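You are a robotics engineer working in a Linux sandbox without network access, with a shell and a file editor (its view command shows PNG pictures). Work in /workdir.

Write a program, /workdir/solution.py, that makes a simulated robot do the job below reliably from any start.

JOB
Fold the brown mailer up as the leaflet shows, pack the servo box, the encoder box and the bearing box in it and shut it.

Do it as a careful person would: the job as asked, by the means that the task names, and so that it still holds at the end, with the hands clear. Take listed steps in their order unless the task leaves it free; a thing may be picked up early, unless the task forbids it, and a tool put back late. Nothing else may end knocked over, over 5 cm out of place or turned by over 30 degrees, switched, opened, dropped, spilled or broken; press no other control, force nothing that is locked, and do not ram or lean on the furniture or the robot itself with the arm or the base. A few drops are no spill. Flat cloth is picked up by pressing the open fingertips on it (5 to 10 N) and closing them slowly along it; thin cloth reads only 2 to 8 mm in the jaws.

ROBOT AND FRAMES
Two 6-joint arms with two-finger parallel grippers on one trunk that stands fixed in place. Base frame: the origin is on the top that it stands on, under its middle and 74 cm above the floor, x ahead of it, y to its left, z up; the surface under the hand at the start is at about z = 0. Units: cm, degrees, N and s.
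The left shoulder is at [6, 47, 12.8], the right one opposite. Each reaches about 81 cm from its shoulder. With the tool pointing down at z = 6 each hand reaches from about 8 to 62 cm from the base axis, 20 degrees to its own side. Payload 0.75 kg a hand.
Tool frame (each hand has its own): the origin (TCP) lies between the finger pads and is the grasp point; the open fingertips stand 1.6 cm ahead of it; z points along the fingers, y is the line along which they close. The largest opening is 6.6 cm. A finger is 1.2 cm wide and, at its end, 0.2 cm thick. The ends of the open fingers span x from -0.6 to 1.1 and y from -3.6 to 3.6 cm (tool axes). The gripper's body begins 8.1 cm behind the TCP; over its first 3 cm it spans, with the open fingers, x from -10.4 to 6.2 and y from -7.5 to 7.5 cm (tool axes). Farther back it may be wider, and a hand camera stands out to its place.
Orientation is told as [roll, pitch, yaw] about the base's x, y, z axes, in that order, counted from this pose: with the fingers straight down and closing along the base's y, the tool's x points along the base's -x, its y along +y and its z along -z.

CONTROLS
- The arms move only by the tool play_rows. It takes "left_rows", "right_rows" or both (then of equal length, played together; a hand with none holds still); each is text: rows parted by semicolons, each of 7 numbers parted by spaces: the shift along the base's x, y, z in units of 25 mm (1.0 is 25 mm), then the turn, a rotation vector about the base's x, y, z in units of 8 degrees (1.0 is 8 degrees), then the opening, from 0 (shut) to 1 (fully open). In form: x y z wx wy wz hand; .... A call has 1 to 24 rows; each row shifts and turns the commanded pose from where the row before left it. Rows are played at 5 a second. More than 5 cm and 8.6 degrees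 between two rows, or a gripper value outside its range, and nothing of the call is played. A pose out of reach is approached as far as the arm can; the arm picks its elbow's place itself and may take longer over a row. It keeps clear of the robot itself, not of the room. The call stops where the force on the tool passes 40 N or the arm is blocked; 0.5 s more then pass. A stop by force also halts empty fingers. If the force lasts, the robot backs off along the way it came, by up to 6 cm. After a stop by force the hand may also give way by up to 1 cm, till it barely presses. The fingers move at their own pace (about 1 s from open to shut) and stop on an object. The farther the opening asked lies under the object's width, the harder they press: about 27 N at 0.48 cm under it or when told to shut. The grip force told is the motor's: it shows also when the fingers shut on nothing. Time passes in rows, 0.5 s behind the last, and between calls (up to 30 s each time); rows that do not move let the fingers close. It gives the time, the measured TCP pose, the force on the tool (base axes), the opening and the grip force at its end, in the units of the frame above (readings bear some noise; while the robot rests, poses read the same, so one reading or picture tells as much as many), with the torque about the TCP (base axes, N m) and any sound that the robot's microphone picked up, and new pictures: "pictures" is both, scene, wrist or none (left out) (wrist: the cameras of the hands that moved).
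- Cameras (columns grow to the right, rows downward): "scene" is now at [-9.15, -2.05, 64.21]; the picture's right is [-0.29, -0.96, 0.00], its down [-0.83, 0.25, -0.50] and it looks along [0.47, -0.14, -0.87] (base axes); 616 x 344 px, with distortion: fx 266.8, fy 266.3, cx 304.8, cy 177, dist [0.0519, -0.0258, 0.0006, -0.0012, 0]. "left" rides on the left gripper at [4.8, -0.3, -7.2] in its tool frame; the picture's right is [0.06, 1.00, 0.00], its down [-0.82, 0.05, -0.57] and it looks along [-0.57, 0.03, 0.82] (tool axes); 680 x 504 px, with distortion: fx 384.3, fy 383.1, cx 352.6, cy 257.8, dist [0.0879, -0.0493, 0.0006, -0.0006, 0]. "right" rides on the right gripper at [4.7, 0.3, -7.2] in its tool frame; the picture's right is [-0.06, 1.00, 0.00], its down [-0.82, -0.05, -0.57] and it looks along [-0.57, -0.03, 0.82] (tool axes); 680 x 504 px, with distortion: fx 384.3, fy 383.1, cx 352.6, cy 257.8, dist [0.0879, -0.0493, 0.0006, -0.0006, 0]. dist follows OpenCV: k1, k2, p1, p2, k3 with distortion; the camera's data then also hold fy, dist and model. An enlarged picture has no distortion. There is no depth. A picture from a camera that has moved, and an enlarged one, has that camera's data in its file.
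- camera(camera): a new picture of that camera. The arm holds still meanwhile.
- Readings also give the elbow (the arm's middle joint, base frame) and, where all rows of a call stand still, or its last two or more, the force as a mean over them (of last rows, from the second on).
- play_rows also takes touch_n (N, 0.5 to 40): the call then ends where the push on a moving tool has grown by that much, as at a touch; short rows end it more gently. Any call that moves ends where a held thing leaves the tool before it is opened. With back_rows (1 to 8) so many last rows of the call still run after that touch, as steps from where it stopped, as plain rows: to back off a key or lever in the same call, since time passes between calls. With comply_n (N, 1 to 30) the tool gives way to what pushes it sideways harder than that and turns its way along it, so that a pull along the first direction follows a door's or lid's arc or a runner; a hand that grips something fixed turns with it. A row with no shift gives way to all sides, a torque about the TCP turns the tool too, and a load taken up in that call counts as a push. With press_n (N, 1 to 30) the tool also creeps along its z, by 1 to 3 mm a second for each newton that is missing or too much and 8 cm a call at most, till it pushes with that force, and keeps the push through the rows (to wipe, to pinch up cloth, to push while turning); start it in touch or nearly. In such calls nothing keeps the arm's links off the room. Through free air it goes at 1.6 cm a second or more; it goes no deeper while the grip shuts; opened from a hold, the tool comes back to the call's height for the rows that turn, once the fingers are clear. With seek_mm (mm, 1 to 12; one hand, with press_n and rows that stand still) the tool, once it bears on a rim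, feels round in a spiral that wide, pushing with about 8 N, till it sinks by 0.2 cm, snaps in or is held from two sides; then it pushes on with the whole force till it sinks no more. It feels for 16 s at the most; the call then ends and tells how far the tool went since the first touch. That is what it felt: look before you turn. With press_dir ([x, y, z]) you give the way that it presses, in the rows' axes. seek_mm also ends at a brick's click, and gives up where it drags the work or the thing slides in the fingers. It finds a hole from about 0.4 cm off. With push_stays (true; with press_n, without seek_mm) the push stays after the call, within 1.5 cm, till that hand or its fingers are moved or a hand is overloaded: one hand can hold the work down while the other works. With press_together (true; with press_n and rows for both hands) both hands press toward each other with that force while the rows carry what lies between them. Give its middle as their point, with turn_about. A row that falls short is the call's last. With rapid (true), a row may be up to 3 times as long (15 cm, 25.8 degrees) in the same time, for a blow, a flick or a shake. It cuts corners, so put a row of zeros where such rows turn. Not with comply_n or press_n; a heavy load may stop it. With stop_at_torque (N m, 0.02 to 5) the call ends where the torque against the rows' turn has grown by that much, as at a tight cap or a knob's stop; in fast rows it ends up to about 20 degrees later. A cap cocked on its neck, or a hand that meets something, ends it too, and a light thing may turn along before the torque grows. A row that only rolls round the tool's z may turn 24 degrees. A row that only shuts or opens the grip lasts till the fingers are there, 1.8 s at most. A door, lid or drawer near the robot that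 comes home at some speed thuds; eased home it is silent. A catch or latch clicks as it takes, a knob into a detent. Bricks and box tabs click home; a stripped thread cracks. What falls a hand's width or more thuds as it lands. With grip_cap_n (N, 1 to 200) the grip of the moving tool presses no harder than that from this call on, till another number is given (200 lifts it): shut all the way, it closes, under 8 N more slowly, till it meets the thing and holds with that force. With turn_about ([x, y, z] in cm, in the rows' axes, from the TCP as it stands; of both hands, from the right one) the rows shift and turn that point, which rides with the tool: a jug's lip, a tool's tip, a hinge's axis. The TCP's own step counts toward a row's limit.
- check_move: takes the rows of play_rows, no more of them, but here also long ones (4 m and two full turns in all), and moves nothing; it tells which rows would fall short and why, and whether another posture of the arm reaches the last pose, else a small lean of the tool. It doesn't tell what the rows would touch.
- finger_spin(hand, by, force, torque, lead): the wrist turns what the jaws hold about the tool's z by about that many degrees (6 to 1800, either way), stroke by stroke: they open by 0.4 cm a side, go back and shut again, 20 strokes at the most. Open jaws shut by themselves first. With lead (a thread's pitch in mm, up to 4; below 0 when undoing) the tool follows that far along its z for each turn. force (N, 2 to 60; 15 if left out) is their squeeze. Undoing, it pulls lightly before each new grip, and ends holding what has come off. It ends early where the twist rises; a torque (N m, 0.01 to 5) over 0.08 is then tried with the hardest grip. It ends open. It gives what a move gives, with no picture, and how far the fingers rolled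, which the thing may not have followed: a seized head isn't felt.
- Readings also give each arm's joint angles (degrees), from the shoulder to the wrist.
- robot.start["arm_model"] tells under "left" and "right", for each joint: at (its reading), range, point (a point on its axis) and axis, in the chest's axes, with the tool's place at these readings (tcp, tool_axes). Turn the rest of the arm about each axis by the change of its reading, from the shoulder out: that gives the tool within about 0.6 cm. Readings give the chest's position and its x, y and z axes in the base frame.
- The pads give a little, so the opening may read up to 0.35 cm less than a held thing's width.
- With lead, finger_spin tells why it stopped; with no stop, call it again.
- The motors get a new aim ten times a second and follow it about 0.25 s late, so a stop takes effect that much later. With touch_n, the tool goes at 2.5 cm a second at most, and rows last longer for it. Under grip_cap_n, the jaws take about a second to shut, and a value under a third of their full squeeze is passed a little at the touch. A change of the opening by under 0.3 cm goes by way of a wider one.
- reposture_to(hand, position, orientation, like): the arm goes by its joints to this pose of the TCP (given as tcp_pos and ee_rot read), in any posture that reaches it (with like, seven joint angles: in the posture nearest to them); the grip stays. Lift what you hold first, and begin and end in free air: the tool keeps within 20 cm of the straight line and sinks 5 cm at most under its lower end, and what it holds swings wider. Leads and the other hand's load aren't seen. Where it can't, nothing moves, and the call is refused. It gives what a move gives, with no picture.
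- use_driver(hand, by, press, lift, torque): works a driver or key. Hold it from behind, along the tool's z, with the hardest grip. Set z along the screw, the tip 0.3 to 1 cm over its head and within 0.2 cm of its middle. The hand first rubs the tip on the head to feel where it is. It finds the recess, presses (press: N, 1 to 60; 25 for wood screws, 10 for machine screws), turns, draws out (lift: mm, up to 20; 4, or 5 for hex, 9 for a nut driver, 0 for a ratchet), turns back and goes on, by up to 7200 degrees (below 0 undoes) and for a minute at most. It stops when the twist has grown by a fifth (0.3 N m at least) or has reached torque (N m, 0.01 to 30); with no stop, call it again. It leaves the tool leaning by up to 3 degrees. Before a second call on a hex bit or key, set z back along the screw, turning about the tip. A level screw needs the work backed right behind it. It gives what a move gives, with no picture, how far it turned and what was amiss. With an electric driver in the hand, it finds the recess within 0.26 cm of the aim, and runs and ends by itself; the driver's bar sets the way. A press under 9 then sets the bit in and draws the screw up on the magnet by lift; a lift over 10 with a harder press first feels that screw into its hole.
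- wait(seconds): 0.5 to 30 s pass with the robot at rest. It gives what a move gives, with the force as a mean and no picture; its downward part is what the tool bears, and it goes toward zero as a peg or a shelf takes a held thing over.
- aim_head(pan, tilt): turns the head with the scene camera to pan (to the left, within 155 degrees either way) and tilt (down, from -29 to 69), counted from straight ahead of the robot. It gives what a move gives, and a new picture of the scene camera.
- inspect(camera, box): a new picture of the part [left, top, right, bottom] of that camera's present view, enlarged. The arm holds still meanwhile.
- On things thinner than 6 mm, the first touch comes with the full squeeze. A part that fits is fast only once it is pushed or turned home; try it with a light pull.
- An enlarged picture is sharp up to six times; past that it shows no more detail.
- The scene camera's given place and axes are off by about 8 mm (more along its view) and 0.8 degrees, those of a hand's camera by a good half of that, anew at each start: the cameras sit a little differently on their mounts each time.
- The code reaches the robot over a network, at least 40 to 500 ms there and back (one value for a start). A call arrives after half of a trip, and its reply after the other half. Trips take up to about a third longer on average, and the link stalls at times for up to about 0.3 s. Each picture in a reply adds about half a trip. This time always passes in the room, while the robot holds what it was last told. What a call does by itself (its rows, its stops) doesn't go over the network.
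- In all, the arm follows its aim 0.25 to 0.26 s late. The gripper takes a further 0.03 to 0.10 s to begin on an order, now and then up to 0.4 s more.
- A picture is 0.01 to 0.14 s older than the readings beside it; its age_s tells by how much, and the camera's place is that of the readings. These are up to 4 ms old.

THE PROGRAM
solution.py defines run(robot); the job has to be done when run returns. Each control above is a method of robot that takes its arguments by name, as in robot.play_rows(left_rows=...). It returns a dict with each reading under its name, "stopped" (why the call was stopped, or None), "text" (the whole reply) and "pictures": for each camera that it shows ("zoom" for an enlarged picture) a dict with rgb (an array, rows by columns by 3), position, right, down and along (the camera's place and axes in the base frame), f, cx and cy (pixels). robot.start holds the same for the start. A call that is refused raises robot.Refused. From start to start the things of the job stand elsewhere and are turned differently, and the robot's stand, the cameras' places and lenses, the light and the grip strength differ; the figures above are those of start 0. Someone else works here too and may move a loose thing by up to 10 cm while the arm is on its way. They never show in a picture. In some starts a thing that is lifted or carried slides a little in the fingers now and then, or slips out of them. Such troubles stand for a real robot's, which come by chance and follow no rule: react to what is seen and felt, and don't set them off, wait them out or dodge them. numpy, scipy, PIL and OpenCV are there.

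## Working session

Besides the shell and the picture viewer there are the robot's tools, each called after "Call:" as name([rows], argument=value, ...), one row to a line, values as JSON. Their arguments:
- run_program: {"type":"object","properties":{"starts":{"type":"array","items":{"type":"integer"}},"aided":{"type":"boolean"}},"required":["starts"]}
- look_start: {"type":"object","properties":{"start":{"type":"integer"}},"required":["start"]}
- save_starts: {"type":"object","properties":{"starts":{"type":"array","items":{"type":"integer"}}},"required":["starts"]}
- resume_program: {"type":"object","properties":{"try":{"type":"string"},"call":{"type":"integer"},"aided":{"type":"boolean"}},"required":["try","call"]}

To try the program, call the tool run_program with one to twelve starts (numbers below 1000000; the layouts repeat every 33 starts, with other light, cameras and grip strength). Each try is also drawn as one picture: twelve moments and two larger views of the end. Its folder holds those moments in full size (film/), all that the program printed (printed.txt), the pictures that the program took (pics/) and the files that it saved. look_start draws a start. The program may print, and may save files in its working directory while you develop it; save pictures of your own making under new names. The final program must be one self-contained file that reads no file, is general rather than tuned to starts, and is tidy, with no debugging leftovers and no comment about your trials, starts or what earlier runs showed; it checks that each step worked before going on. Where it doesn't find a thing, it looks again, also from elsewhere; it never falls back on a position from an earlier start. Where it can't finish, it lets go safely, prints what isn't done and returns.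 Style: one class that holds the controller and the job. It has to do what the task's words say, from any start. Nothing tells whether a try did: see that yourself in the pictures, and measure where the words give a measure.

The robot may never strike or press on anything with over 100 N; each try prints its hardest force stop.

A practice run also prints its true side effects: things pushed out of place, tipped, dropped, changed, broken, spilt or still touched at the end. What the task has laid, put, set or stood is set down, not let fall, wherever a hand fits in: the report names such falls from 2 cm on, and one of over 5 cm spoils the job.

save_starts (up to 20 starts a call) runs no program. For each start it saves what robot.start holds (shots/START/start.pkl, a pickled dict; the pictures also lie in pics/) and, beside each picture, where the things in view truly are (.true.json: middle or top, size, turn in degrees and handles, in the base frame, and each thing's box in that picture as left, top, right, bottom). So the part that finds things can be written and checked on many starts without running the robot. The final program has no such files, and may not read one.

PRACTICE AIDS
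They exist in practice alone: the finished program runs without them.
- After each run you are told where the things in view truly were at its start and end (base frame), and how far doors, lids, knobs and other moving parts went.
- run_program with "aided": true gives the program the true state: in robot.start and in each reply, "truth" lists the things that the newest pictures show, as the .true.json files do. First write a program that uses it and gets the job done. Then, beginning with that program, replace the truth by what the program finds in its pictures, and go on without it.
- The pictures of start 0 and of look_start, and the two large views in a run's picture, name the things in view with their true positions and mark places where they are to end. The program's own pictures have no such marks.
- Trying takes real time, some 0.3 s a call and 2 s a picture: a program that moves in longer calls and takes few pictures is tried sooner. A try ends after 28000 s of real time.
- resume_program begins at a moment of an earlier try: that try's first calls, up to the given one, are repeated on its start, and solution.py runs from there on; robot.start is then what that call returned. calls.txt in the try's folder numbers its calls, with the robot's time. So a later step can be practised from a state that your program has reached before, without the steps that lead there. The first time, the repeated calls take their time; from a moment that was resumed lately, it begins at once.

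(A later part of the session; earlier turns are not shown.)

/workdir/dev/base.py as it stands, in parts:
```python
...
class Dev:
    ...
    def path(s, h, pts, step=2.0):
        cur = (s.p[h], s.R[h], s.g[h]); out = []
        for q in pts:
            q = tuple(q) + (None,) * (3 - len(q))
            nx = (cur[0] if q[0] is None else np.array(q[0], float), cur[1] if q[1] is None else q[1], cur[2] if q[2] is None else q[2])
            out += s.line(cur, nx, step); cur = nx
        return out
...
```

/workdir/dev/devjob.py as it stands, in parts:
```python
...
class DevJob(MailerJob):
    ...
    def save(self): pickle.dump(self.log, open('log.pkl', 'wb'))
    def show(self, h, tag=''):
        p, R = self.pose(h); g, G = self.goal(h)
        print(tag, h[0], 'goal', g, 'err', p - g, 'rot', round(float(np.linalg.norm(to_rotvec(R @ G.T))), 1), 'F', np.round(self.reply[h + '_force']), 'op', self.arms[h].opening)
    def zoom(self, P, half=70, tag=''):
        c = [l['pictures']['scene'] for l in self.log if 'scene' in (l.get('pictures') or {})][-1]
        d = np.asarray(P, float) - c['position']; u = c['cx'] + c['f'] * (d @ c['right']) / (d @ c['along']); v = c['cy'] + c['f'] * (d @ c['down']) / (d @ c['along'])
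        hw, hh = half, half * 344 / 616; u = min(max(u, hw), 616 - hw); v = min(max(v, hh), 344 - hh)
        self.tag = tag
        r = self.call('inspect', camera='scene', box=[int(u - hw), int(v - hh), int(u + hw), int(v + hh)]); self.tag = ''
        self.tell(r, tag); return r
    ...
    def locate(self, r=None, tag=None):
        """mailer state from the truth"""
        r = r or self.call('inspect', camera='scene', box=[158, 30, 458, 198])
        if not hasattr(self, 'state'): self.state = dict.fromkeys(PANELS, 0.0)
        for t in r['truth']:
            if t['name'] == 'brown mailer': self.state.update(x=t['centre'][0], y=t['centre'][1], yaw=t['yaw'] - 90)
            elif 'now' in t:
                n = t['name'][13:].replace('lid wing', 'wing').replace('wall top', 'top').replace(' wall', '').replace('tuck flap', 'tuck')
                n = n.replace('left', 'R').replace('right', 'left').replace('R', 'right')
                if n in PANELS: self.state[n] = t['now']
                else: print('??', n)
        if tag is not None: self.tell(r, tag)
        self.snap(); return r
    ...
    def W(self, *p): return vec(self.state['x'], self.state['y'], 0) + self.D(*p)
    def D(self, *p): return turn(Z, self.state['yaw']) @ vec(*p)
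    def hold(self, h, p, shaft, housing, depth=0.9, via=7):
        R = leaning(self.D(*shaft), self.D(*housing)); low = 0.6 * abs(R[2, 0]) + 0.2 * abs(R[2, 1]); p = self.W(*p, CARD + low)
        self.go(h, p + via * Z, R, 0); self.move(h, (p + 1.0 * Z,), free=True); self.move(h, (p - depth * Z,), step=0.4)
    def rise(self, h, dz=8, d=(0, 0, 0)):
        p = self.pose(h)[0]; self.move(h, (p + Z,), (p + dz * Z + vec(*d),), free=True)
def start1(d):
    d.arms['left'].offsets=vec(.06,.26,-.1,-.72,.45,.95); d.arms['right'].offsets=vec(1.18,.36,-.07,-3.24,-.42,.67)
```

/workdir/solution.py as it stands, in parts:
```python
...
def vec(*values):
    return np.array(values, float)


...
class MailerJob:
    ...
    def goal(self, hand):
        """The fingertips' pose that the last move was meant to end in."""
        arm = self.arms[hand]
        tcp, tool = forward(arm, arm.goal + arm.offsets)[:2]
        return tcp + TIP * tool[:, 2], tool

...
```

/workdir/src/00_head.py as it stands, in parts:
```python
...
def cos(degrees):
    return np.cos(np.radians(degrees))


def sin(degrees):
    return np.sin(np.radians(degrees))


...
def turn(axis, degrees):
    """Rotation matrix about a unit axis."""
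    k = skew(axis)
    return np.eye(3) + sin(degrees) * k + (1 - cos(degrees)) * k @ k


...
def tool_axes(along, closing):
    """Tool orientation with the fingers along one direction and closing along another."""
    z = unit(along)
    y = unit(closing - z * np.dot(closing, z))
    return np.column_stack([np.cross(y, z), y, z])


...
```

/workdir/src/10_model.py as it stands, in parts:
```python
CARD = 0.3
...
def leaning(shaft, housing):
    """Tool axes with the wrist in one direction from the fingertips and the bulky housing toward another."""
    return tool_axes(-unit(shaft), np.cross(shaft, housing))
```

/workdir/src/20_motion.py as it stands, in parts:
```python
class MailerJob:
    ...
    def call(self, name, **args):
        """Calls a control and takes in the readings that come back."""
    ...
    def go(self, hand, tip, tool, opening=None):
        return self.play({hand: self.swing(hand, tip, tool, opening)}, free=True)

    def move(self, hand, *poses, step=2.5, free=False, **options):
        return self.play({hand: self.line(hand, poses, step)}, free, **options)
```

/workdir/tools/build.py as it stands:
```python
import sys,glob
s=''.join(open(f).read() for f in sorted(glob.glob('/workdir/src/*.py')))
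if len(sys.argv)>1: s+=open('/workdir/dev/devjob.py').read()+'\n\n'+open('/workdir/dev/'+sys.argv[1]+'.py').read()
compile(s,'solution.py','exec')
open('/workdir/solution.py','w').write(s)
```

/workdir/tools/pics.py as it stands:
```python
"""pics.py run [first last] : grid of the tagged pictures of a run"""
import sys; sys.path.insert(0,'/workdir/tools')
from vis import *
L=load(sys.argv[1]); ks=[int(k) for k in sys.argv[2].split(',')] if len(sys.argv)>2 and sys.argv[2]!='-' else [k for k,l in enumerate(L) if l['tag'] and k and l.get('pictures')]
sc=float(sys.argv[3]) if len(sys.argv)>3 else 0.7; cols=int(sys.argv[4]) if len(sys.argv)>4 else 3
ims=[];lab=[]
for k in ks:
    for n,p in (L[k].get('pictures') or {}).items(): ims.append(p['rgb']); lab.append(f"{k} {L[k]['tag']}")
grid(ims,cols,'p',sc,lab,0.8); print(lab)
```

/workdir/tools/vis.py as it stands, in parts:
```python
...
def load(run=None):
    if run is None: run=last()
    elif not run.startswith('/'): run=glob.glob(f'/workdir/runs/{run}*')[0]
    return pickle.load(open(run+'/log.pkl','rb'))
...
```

View /workdir/view/p.png

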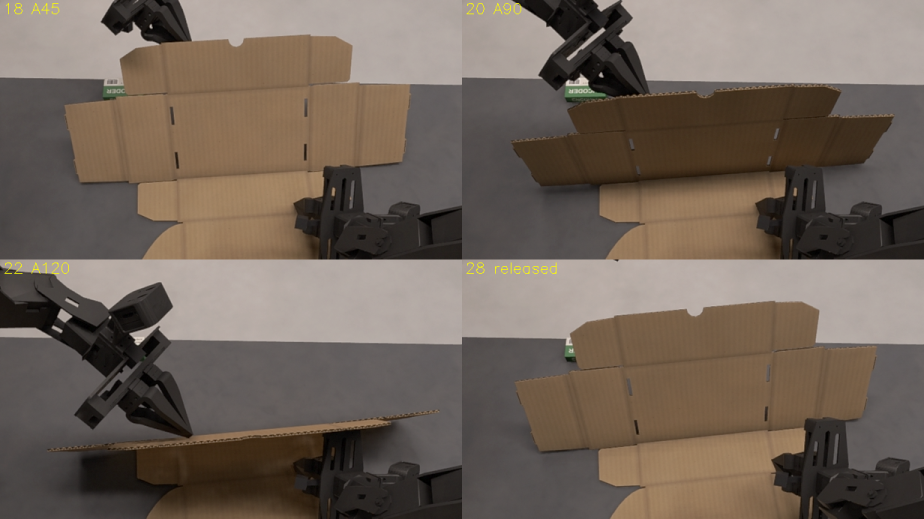

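```bash
cd /workdir; cat > dev/e11.py <<'E'
def arc(d,hx,sg,r,a,y,o=0.5):
    return d.W(hx+sg*(r*cos(a)+o*sin(a)),y,CARD/2+r*sin(a)-o*cos(a))
def run(robot):
    d = DevJob(robot,('023',28))
    try:
        d.state.update(x=26.6,y=0.14,yaw=8)
        d.go('right',arc(d,-6.65,1,9,85,-2,-0.5),leaning(d.D(-.3,-.45,.85),d.D(0,-1,0)))
        d.move('right',*[(arc(d,-6.65,1,9,a,-2,-0.6),) for a in range(60,-1,-5)],step=1); d.rise('right',3); d.locate(tag='flipped')
        d.hold('right',(-2,-2),(-.1,-.5,.85),(0,-1,0),via=3); d.locate(tag='held')
        y=6; R=leaning(d.D(.5,.7,.52),d.D(0,-1,1))
        d.go('left',d.W(15.8,y,8),R,0); d.move('left',(d.W(15.8,y,0),),(d.W(15.3,y,-2.8),),free=True)
        d.move('left',(d.W(12.9,y,-2.5),),(d.W(12.2,y,0.5),),step=0.5); d.locate(tag='under')
        R2=leaning(d.D(.45,.5,.75),d.D(0,-1,1))
        d.move('left',*[(arc(d,6.65,1,5.4,a,y),) for a in range(10,91,5)],step=1.2); d.zoom((30,0,5),110,'F90')
        d.move('left',(arc(d,6.65,1,5.4,90,y),R2),*[(arc(d,6.65,1,5.4,a,y),) for a in range(95,156,5)],step=1.2); d.show('left'); d.zoom((30,0,5),110,'F155')
        for t in (30,30):
            d.call('wait',seconds=t); d.zoom((30,0,5),110,'held')
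        d.move('left',*[(arc(d,6.65,1,5.4,a,y),) for a in range(150,59,-10)],step=1.2); d.rise('left',10,(2,6,0)); d.rise('right',14,(0,-8,0)); d.locate(tag='free'); d.zoom((30,0,5),110,'free')
    finally: d.save()
E
python3 tools/build.py e11; python3 tools/dry.py 023 12
```

```text
  WARN left reach 55 q5min 85 jump 4 [ 29.  49.  59.  59.  85. -84.] [45.  6.  9.]
  WARN left reach 55 q5min 78 jump 2 [ 30.  58.  61.  61.  78. -95.] [44.  6. -2.]
```

Call:
resume_program(try="023_start1", call=28, aided=true)

```text
start 1: the program ran to its end; ended at 175 s after 27 calls; force stops 4, the hardest at 40 N; side effects: none; picture: runs/024_start1/film.png
truly, at the start (base frame, cm): brown mailer middle [19.6, -4.1, 0.2], turned 90.0 degrees; servo box middle [28.1, -50.8, 0.9], turned 49.0 degrees; brown mailer inside top [19.2, -4.2, 0.3], turned 90.0 degrees; encoder box middle [31.8, 18.3, 0.8], turned 112.0 degrees; bearing box middle [1.8, 20.1, 0.8], turned 39.0 degrees; brown mailer right front ear middle [29.6, 9.4, 0.2], turned to -0.0 degrees (shut 90.0, open 0.0); brown mailer right outer wall middle [19.4, 10.4, 0.2], turned to -0.0 degrees (shut 90.0, open 0.0); brown mailer front wall middle [29.8, -4.1, 0.2], turned to 0.0 degrees (shut 90.0, open 0.0); brown mailer right wall top middle [19.4, 14.3, 0.2], turned to 0.0 degrees (shut 90.0, open 0.0); brown mailer left front ear middle [29.8, -17.6, 0.2], turned to -0.0 degrees (shut 90.0, open 0.0); brown mailer right inner wall middle [19.4, 18.3, 0.2], turned to 0.0 degrees (shut 90.0, open 0.0); brown mailer left inner wall middle [19.7, -26.6, 0.2], turned to 0.0 degrees (shut 90.0, open 0.0); brown mailer left wall top middle [19.7, -22.6, 0.2], turned to 0.0 degrees (shut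 90.0, open 0.0); brown mailer left outer wall middle [19.7, -18.6, 0.2], turned to 0.0 degrees (shut 90.0, open 0.0); brown mailer right back ear middle [9.3, 9.3, 0.2], turned to 0.0 degrees (shut 90.0, open 0.0); brown mailer back wall middle [9.2, -4.2, 0.2], turned to -0.0 degrees (shut 90.0, open 0.0)
truly, at the end (base frame, cm): brown mailer middle [26.4, 0.5, 1.3], turned 100.0 degrees; servo box middle [28.1, -50.8, 0.9], turned 49.0 degrees; brown mailer inside top [26.0, 0.4, 1.4], turned 100.0 degrees; encoder box middle [35.7, 20.3, 0.8], turned 88.0 degrees; bearing box middle [1.8, 20.1, 0.8], turned 39.0 degrees; brown mailer right front ear middle [33.9, 15.5, 3.6], turned to 7.4 degrees (shut 90.0, open 0.0); brown mailer front wall middle [36.4, 2.3, 3.2], turned to 1.2 degrees (shut 90.0, open 0.0); brown mailer left outer wall middle [29.0, -13.8, 1.4], turned to 0.2 degrees (shut 90.0, open 0.0); brown mailer left wall top middle [29.7, -17.7, 1.4], turned to -0.0 degrees (shut 90.0, open 0.0); brown mailer left back ear middle [18.9, -14.6, 0.3], turned to 0.1 degrees (shut 90.0, open 0.0); brown mailer right outer wall middle [23.9, 14.8, 1.3], turned to 0.0 degrees (shut 90.0, open 0.0); brown mailer left front ear middle [38.6, -11.1, 3.2], turned to -0.0 degrees (shut 90.0, open 0.0); brown mailer right wall top middle [23.2, 18.7, 1.3], turned to 0.0 degrees (shut 90.0, open 0.0); brown mailer left inner wall middle [30.3, -21.6, 1.4], turned to -0.0 degrees (shut 90.0, open 0.0); brown mailer back wall middle [16.4, -1.3, 0.3], turned to 11.6 degrees (shut 90.0, open 0.0); brown mailer right inner wall middle [22.5, 22.6, 1.4], turned to -0.0 degrees (shut 90.0, open 0.0)
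truly, parts that move: brown mailer right front ear turns from 90 (shut) to 0 (open) degrees: -0 at the start, -0 to 19.4 on the way, 7.4 at the end; brown mailer right outer wall turns from 90 (shut) to 0 (open) degrees: -0 at the start, -0.1 to 0.1 on the way, 0 at the end; brown mailer front wall turns from 90 (shut) to 0 (open) degrees: 0 at the start, 0 to 7.8 on the way, 1.2 at the end; brown mailer right wall top turns from 90 (shut) to 0 (open) degrees: 0 at the start, 0 to 0 on the way, 0 at the end; brown mailer left front ear turns from 90 (shut) to 0 (open) degrees: -0 at the start, -0 to -0 on the way, -0 at the end; brown mailer right inner wall turns from 90 (shut) to 0 (open) degrees: 0 at the start, 0 to 0 on the way, -0 at the end; brown mailer left inner wall turns from 90 (shut) to 0 (open) degrees: 0 at the start, 0 to 0 on the way, -0 at the end; brown mailer left wall top turns from 90 (shut) to 0 (open) degrees: 0 at the start, 0 to 0 on the way, -0 at the end
  #34 flipped back=19 front=1 ([26.5, 0.0, 2.2], 98.0, 18)
  #38 held Lfrontear=19 back=8 front=2 lid=-2 ([26.9, 0.3, 0.2], 98.0, 0)
STOP 41 stopped in row 11 (left hand): the force on the tool passed its limit at 40 N (the readings are
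  #42 under Lfrontear=15 back=8 front=8 lid=-2 ([26.7, 0.4, 0.2], 99.0, 0)
STOP 43 stopped in row 4 (left hand): the force on the tool passed its limit at 40 N (the readings are 
  #44 F90 Lfrontear=15 back=8 front=4 lid=-2 ([26.7, 0.4, 0.2], 99.0, 1)
STOP 45 stopped in row 3 (left hand): the force on the tool passed its limit at 40 N (the readings are 
 l goal [39.17  9.12 -0.1 ] err [0. 0. 0.] rot 0.0 F [-14.   8.   4.] op 0.01
  #46 F155 Lfrontear=15 back=9 front=3 lid=-2 ([26.6, 0.5, 0.3], 100.0, 1)
  #48 held Lfrontear=12 back=10 front=2 lid=-2 ([26.6, 0.5, 0.4], 100.0, 2)
  #50 held Lfrontear=11 back=10 front=2 lid=-2 ([26.6, 0.5, 0.4], 100.0, 2)
STOP 51 stopped in row 4 (left hand): the force on the tool passed its limit at 40 N (the readings are 
  #54 free Lfrontear=7 back=12 front=1 ([26.4, 0.5, 1.3], 100.0, 10)
  #55 free Lfrontear=7 back=12 front=1 ([26.4, 0.5, 1.3], 100.0, 10)
```

```bash
cd /workdir; python3 - <<'E'
import sys; sys.path.insert(0,'/workdir/tools')
from vis import *
L=load('024')
for k in range(29,39):
    l=L[k]; print(k,l['call'],l.get('right_tcp_pos'),[(t['name'][13:],t.get('now'),t.get('tilt')) for t in l.get('truth',[]) if t['name'] in('brown mailer','brown mailer back wall','brown mailer lid')])
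E
python3 tools/pics.py 024 34,38,42,55 0.75 2
```

```text
29 play_rows [15.78, -9.97, 6.09] [('', None, 60), ('back wall', 59.6, None), ('lid', 0.3, None)]
30 play_rows [18.95, -5.36, 9.12] [('', None, 60), ('back wall', 59.6, None), ('lid', 0.3, None)]
31 play_rows [20.51, -3.82, 10.53] [('', None, 60), ('back wall', 59.6, None), ('lid', 0.3, None)]
32 play_rows [29.36, -2.61, 2.51] [('', None, 3), ('back wall', 10.7, None)]
33 play_rows [29.43, -2.59, 5.85] [('', None, 18), ('back wall', 19.3, None)]
34 inspect None [('', None, 18), ('back wall', 19.3, None)]
35 play_rows [25.27, -3.19, 5.58] [('', None, 18), ('back wall', 19.3, None), ('lid', -2.2, None)]
36 play_rows [25.27, -3.17, 3.23] [('', None, 11), ('back wall', 18.7, None), ('lid', -2.2, None)]
37 play_rows [25.39, -2.96, 2.31] [('', None, 0), ('back wall', 7.8, None), ('lid', -2.3, None)]
38 inspect None [('', None, 0), ('back wall', 7.8, None), ('lid', -2.3, None)]
['34 released', '38 released', '42 released', '55 free']
```

View /workdir/view/p.png

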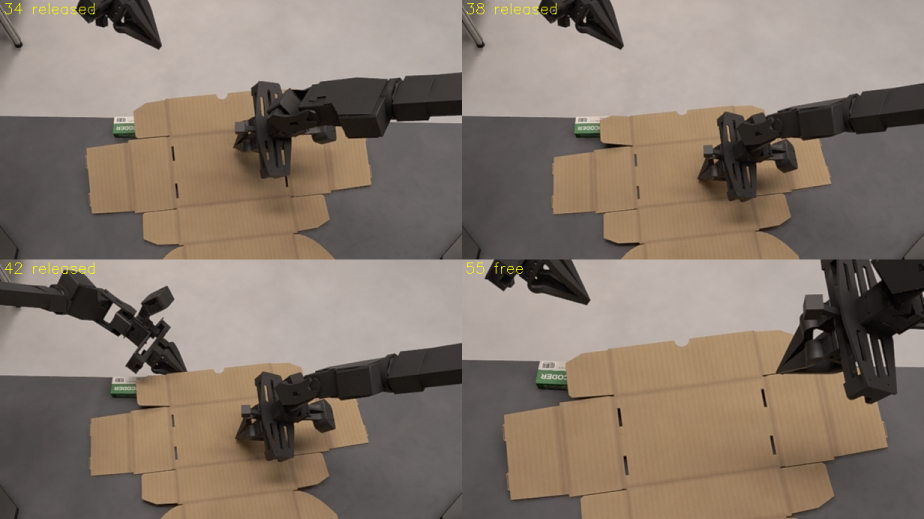

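```bash
cd /workdir; cat > dev/e12.py <<'E'
def arc(d,hx,sg,r,a,y,o=0.5):
    return d.W(hx+sg*(r*cos(a)+o*sin(a)),y,CARD/2+r*sin(a)-o*cos(a))
def run(robot):
    d = DevJob(robot,('023',28))
    try:
        d.state.update(x=26.6,y=0.14,yaw=8)
        d.hold('right',(-12.5,-8.5),(-.55,-.35,.76),(0,-1,0),0.6,via=3)
        d.move('right',(d.goal('right')[0]+vec(0,-16,0),),step=0.7); d.rise('right',4,(-1,-2,0))
        r=d.zoom((15,-12,3),130,'dragged')
        t=[t for t in r['truth'] if t['name']=='brown mailer back wall'][0]; yaw=[t for t in r['truth'] if t['name']=='brown mailer'][0]['yaw']-90
        d.state.update(x=t['centre'][0]+10.33*cos(yaw),y=t['centre'][1]+10.33*sin(yaw),yaw=yaw)
        d.go('right',arc(d,-6.65,1,9,85,-2,-0.5),leaning(d.D(-.3,-.45,.85),d.D(0,-1,0)))
        for a1 in (45,30,15,0):
            d.move('right',*[(arc(d,-6.65,1,9,a,-2,-0.6),) for a in range(a1+15,a1-1,-5)],step=1); d.zoom((15,-12,3),130,f'flip{a1}')
        d.rise('right',8); d.zoom((15,-12,3),130,'free')
    finally: d.save()
E
python3 tools/build.py e12; sed -i "s/def run(robot):\n/&/" solution.py; sed -i "s/        r = r or self.call('inspect', camera='scene', box=\[158, 30, 458, 198\])/        self.tag = tag or ''; r = r or self.call('inspect', camera='scene', box=[158, 30, 458, 198]); self.tag = ''/" dev/devjob.py; python3 tools/build.py e12
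```

```text
(no output)
```

Call:
resume_program(try="023_start1", call=28, aided=true)

```text
start 1: the program ran to its end; ended at 109 s after 19 calls; force stops 0; side effects: none; picture: runs/025_start1/film.png
truly, at the start (base frame, cm): brown mailer middle [19.6, -4.1, 0.2], turned 90.0 degrees; servo box middle [28.1, -50.8, 0.9], turned 49.0 degrees; brown mailer inside top [19.2, -4.2, 0.3], turned 90.0 degrees; encoder box middle [31.8, 18.3, 0.8], turned 112.0 degrees; bearing box middle [1.8, 20.1, 0.8], turned 39.0 degrees; brown mailer right front ear middle [29.6, 9.4, 0.2], turned to -0.0 degrees (shut 90.0, open 0.0); brown mailer right outer wall middle [19.4, 10.4, 0.2], turned to -0.0 degrees (shut 90.0, open 0.0); brown mailer front wall middle [29.8, -4.1, 0.2], turned to 0.0 degrees (shut 90.0, open 0.0); brown mailer right wall top middle [19.4, 14.3, 0.2], turned to 0.0 degrees (shut 90.0, open 0.0); brown mailer left front ear middle [29.8, -17.6, 0.2], turned to -0.0 degrees (shut 90.0, open 0.0); brown mailer right inner wall middle [19.4, 18.3, 0.2], turned to 0.0 degrees (shut 90.0, open 0.0); brown mailer left inner wall middle [19.7, -26.6, 0.2], turned to 0.0 degrees (shut 90.0, open 0.0); brown mailer left wall top middle [19.7, -22.6, 0.2], turned to 0.0 degrees (shut 90.0, open 0.0); brown mailer left outer wall middle [19.7, -18.6, 0.2], turned to 0.0 degrees (shut 90.0, open 0.0); brown mailer right back ear middle [9.3, 9.3, 0.2], turned to 0.0 degrees (shut 90.0, open 0.0); brown mailer back wall middle [9.2, -4.2, 0.2], turned to -0.0 degrees (shut 90.0, open 0.0)
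truly, at the end (base frame, cm): brown mailer middle [28.4, -11.7, 2.1], turned 90.0 degrees; servo box middle [28.1, -50.8, 0.9], turned 49.0 degrees; brown mailer inside top [27.9, -11.7, 2.1], turned 90.0 degrees; encoder box middle [36.1, 19.6, 0.8], turned 92.0 degrees; bearing box middle [1.8, 20.1, 0.8], turned 39.0 degrees; brown mailer front wall middle [38.2, -11.6, 5.0], turned to 1.0 degrees (shut 90.0, open 0.0); brown mailer back wall middle [18.3, -11.7, 0.3], turned to 18.0 degrees (shut 90.0, open 0.0); brown mailer left front ear middle [38.2, -25.1, 5.0], turned to 0.0 degrees (shut 90.0, open 0.0); brown mailer left outer wall middle [28.4, -26.2, 2.1], turned to 0.1 degrees (shut 90.0, open 0.0); brown mailer right front ear middle [38.0, 1.9, 5.0], turned to 0.2 degrees (shut 90.0, open 0.0); brown mailer right outer wall middle [28.3, 2.8, 2.1], turned to 0.0 degrees (shut 90.0, open 0.0); brown mailer left wall top middle [28.5, -30.1, 2.1], turned to -0.0 degrees (shut 90.0, open 0.0); brown mailer left back ear middle [18.5, -25.2, 0.3], turned to 0.2 degrees (shut 90.0, open 0.0); brown mailer right inner wall middle [28.2, 10.8, 2.1], turned to -0.0 degrees (shut 90.0, open 0.0); brown mailer right wall top middle [28.3, 6.8, 2.1], turned to 0.0 degrees (shut 90.0, open 0.0); brown mailer right back ear middle [18.4, 1.8, 0.3], turned to 0.0 degrees (shut 90.0, open 0.0)
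truly, parts that move: brown mailer right front ear turns from 90 (shut) to 0 (open) degrees: -0 at the start, -0 to 0.2 on the way, 0.2 at the end; brown mailer right outer wall turns from 90 (shut) to 0 (open) degrees: -0 at the start, -0 to -0 on the way, 0 at the end; brown mailer front wall turns from 90 (shut) to 0 (open) degrees: 0 at the start, 0 to 1.4 on the way, 1 at the end; brown mailer right wall top turns from 90 (shut) to 0 (open) degrees: 0 at the start, 0 to 0 on the way, 0 at the end; brown mailer left front ear turns from 90 (shut) to 0 (open) degrees: -0 at the start, -0 to -0 on the way, 0 at the end; brown mailer right inner wall turns from 90 (shut) to 0 (open) degrees: 0 at the start, 0 to 0 on the way, -0 at the end; brown mailer left inner wall turns from 90 (shut) to 0 (open) degrees: 0 at the start, 0 to 0 on the way, -0 at the end; brown mailer left wall top turns from 90 (shut) to 0 (open) degrees: 0 at the start, 0 to 0 on the way, -0 at the end
  #34 dragged back=51 ([25.6, -11.7, 5.4], 89.0, 52)
  #39 flip45 back=51 front=1 ([26.1, -11.7, 5.0], 89.0, 46)
  #41 flip30 back=39 front=1 ([27.3, -11.7, 3.8], 89.0, 33)
  #43 flip15 back=25 front=1 ([28.1, -11.7, 2.2], 89.0, 18)
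  #45 flip0 back=10 front=1 ([28.6, -11.7, 0.3], 90.0, 1)
  #47 free back=18 front=1 ([28.4, -11.7, 2.1], 90.0, 16)
```

```bash
cd /workdir
cat >> dev/devjob.py <<'E'
def arc(d,hx,sg,r,a,y,o=0.5):
    """tip outside a panel hinged at x=hx that opens toward sg*x"""
    return d.W(hx+sg*(r*cos(a)+o*sin(a)),y,CARD/2+r*sin(a)-o*cos(a))
def thing(r,name): return [t for t in r['truth'] if t['name']==name][0]
E
cat > dev/e13.py <<'E'
def run(robot):
    d = DevJob(robot); start1(d)
    try:
        r=d.call('aim_head',pan=0,tilt=69); d.locate(r)
        t=thing(r,'encoder box'); print(t)
        p=vec(*t['centre'][:2],0.5); R=turn(Z,t['yaw']-180)@tool_axes(-Z,Y)
        d.go('left',p+8*Z,R); d.move('left',(p+2.5*Z,),free=True); d.move('left',(p,),step=1); d.move('left',(p,R,0)); d.show('left')
        d.move('left',(p+6*Z,),free=True); p=vec(-2,29,0.6); R=turn(Z,-100)@tool_axes(-Z,Y); d.go('left',p+6*Z,R); d.move('left',(p+2*Z,),free=True); d.move('left',(p,),step=0.7); d.move('left',(p,R,6.6)); d.rise('left',14,(14,0,0))
        d.hold('right',(-2,0),(-.15,-.45,1),(1,0,0),0.7)
        d.move('right',(d.goal('right')[0]+vec(9.5,3,0),),step=0.6); d.rise('right',2); d.locate(tag='dragged')
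        d.hold('right',(-2,1),(-.1,-.5,.85),(0,-1,0),via=3); d.locate(tag='held')
        y=5; R=leaning(d.D(.5,.7,.52),d.D(0,-1,1))
        d.go('left',d.W(15.8,y,8),R,0); d.move('left',(d.W(15.8,y,0),),(d.W(15.3,y,-2.8),),free=True)
        d.move('left',(d.W(12.6,y,-2.5),),(d.W(12.2,y,0.5),),step=0.5); d.locate(tag='under')
        R2=leaning(d.D(.45,.5,.75),d.D(0,-1,1))
        d.move('left',*[(arc(d,6.65,1,5.4,a,y),) for a in range(10,91,5)],step=1.2); d.zoom((30,0,5),110,'F90')
        d.move('left',(arc(d,6.65,1,5.4,90,y),R2),*[(arc(d,6.65,1,5.4,a,y),) for a in range(95,151,5)],step=1.2); d.show('left'); d.zoom((30,0,5),110,'F150')
        for t in (30,30):
            d.call('wait',seconds=t); d.zoom((30,0,5),110,'held')
        d.move('left',*[(arc(d,6.65,1,5.4,a,y),) for a in range(150,59,-10)],step=1.2); d.rise('left',10,(2,6,0)); d.locate(tag='free')
        d.move('right',(d.goal('right')[0]+vec(35.6-d.state['x'],0,0),),step=0.6); d.rise('right',14,(-4,-12,0)); d.locate(tag='P2')
    finally: d.save()
E
python3 tools/build.py e13; python3 tools/dry.py 023 1
```

```text
{'name': 'encoder box', 'centre': [31.8, 18.3, 0.8], 'size': [7.0, 4.0, 1.6], 'yaw': 112.0, 'tilt': 0, 'foot_top_z': [0.0, 1.6]}
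  WARN right reach 35 q5min 13 jump 1 [ 73.  15. 121.  14.  13. 151.] [18. -4.  1.]
  WARN right reach 42 q5min 13 jump 3 [ 51.  25. 104.  35.  26. 114.] [34. -4.  2.]
```

```bash
cd /workdir && ls && wc -l src/* dev/* tools/*
```

```text
dev
pics
runs
shots
solution.py
src
start0
tools
view
  107 src/00_head.py
   64 src/10_model.py
  142 src/20_motion.py
   72 dev/base.py
   80 dev/devjob.py
   14 dev/e1.py
   20 dev/e10.py
   19 dev/e11.py
   16 dev/e12.py
   22 dev/e13.py
   25 dev/e2.py
   20 dev/e3.py
   26 dev/e4.py
   28 dev/e5.py
   28 dev/e6.py
   18 dev/e7.py
   35 dev/e8.py
   14 dev/e9.py
   32 dev/kin.py
   18 dev/model.py
    5 tools/build.py
   17 tools/calfit.py
   55 tools/camfit.py
   21 tools/dry.py
   38 tools/fitarm.py
   42 tools/fitkp.py
   24 tools/geo.py
   18 tools/leaf.py
    9 tools/pics.py
    7 tools/tr.py
   24 tools/vis.py
 1060 total
```

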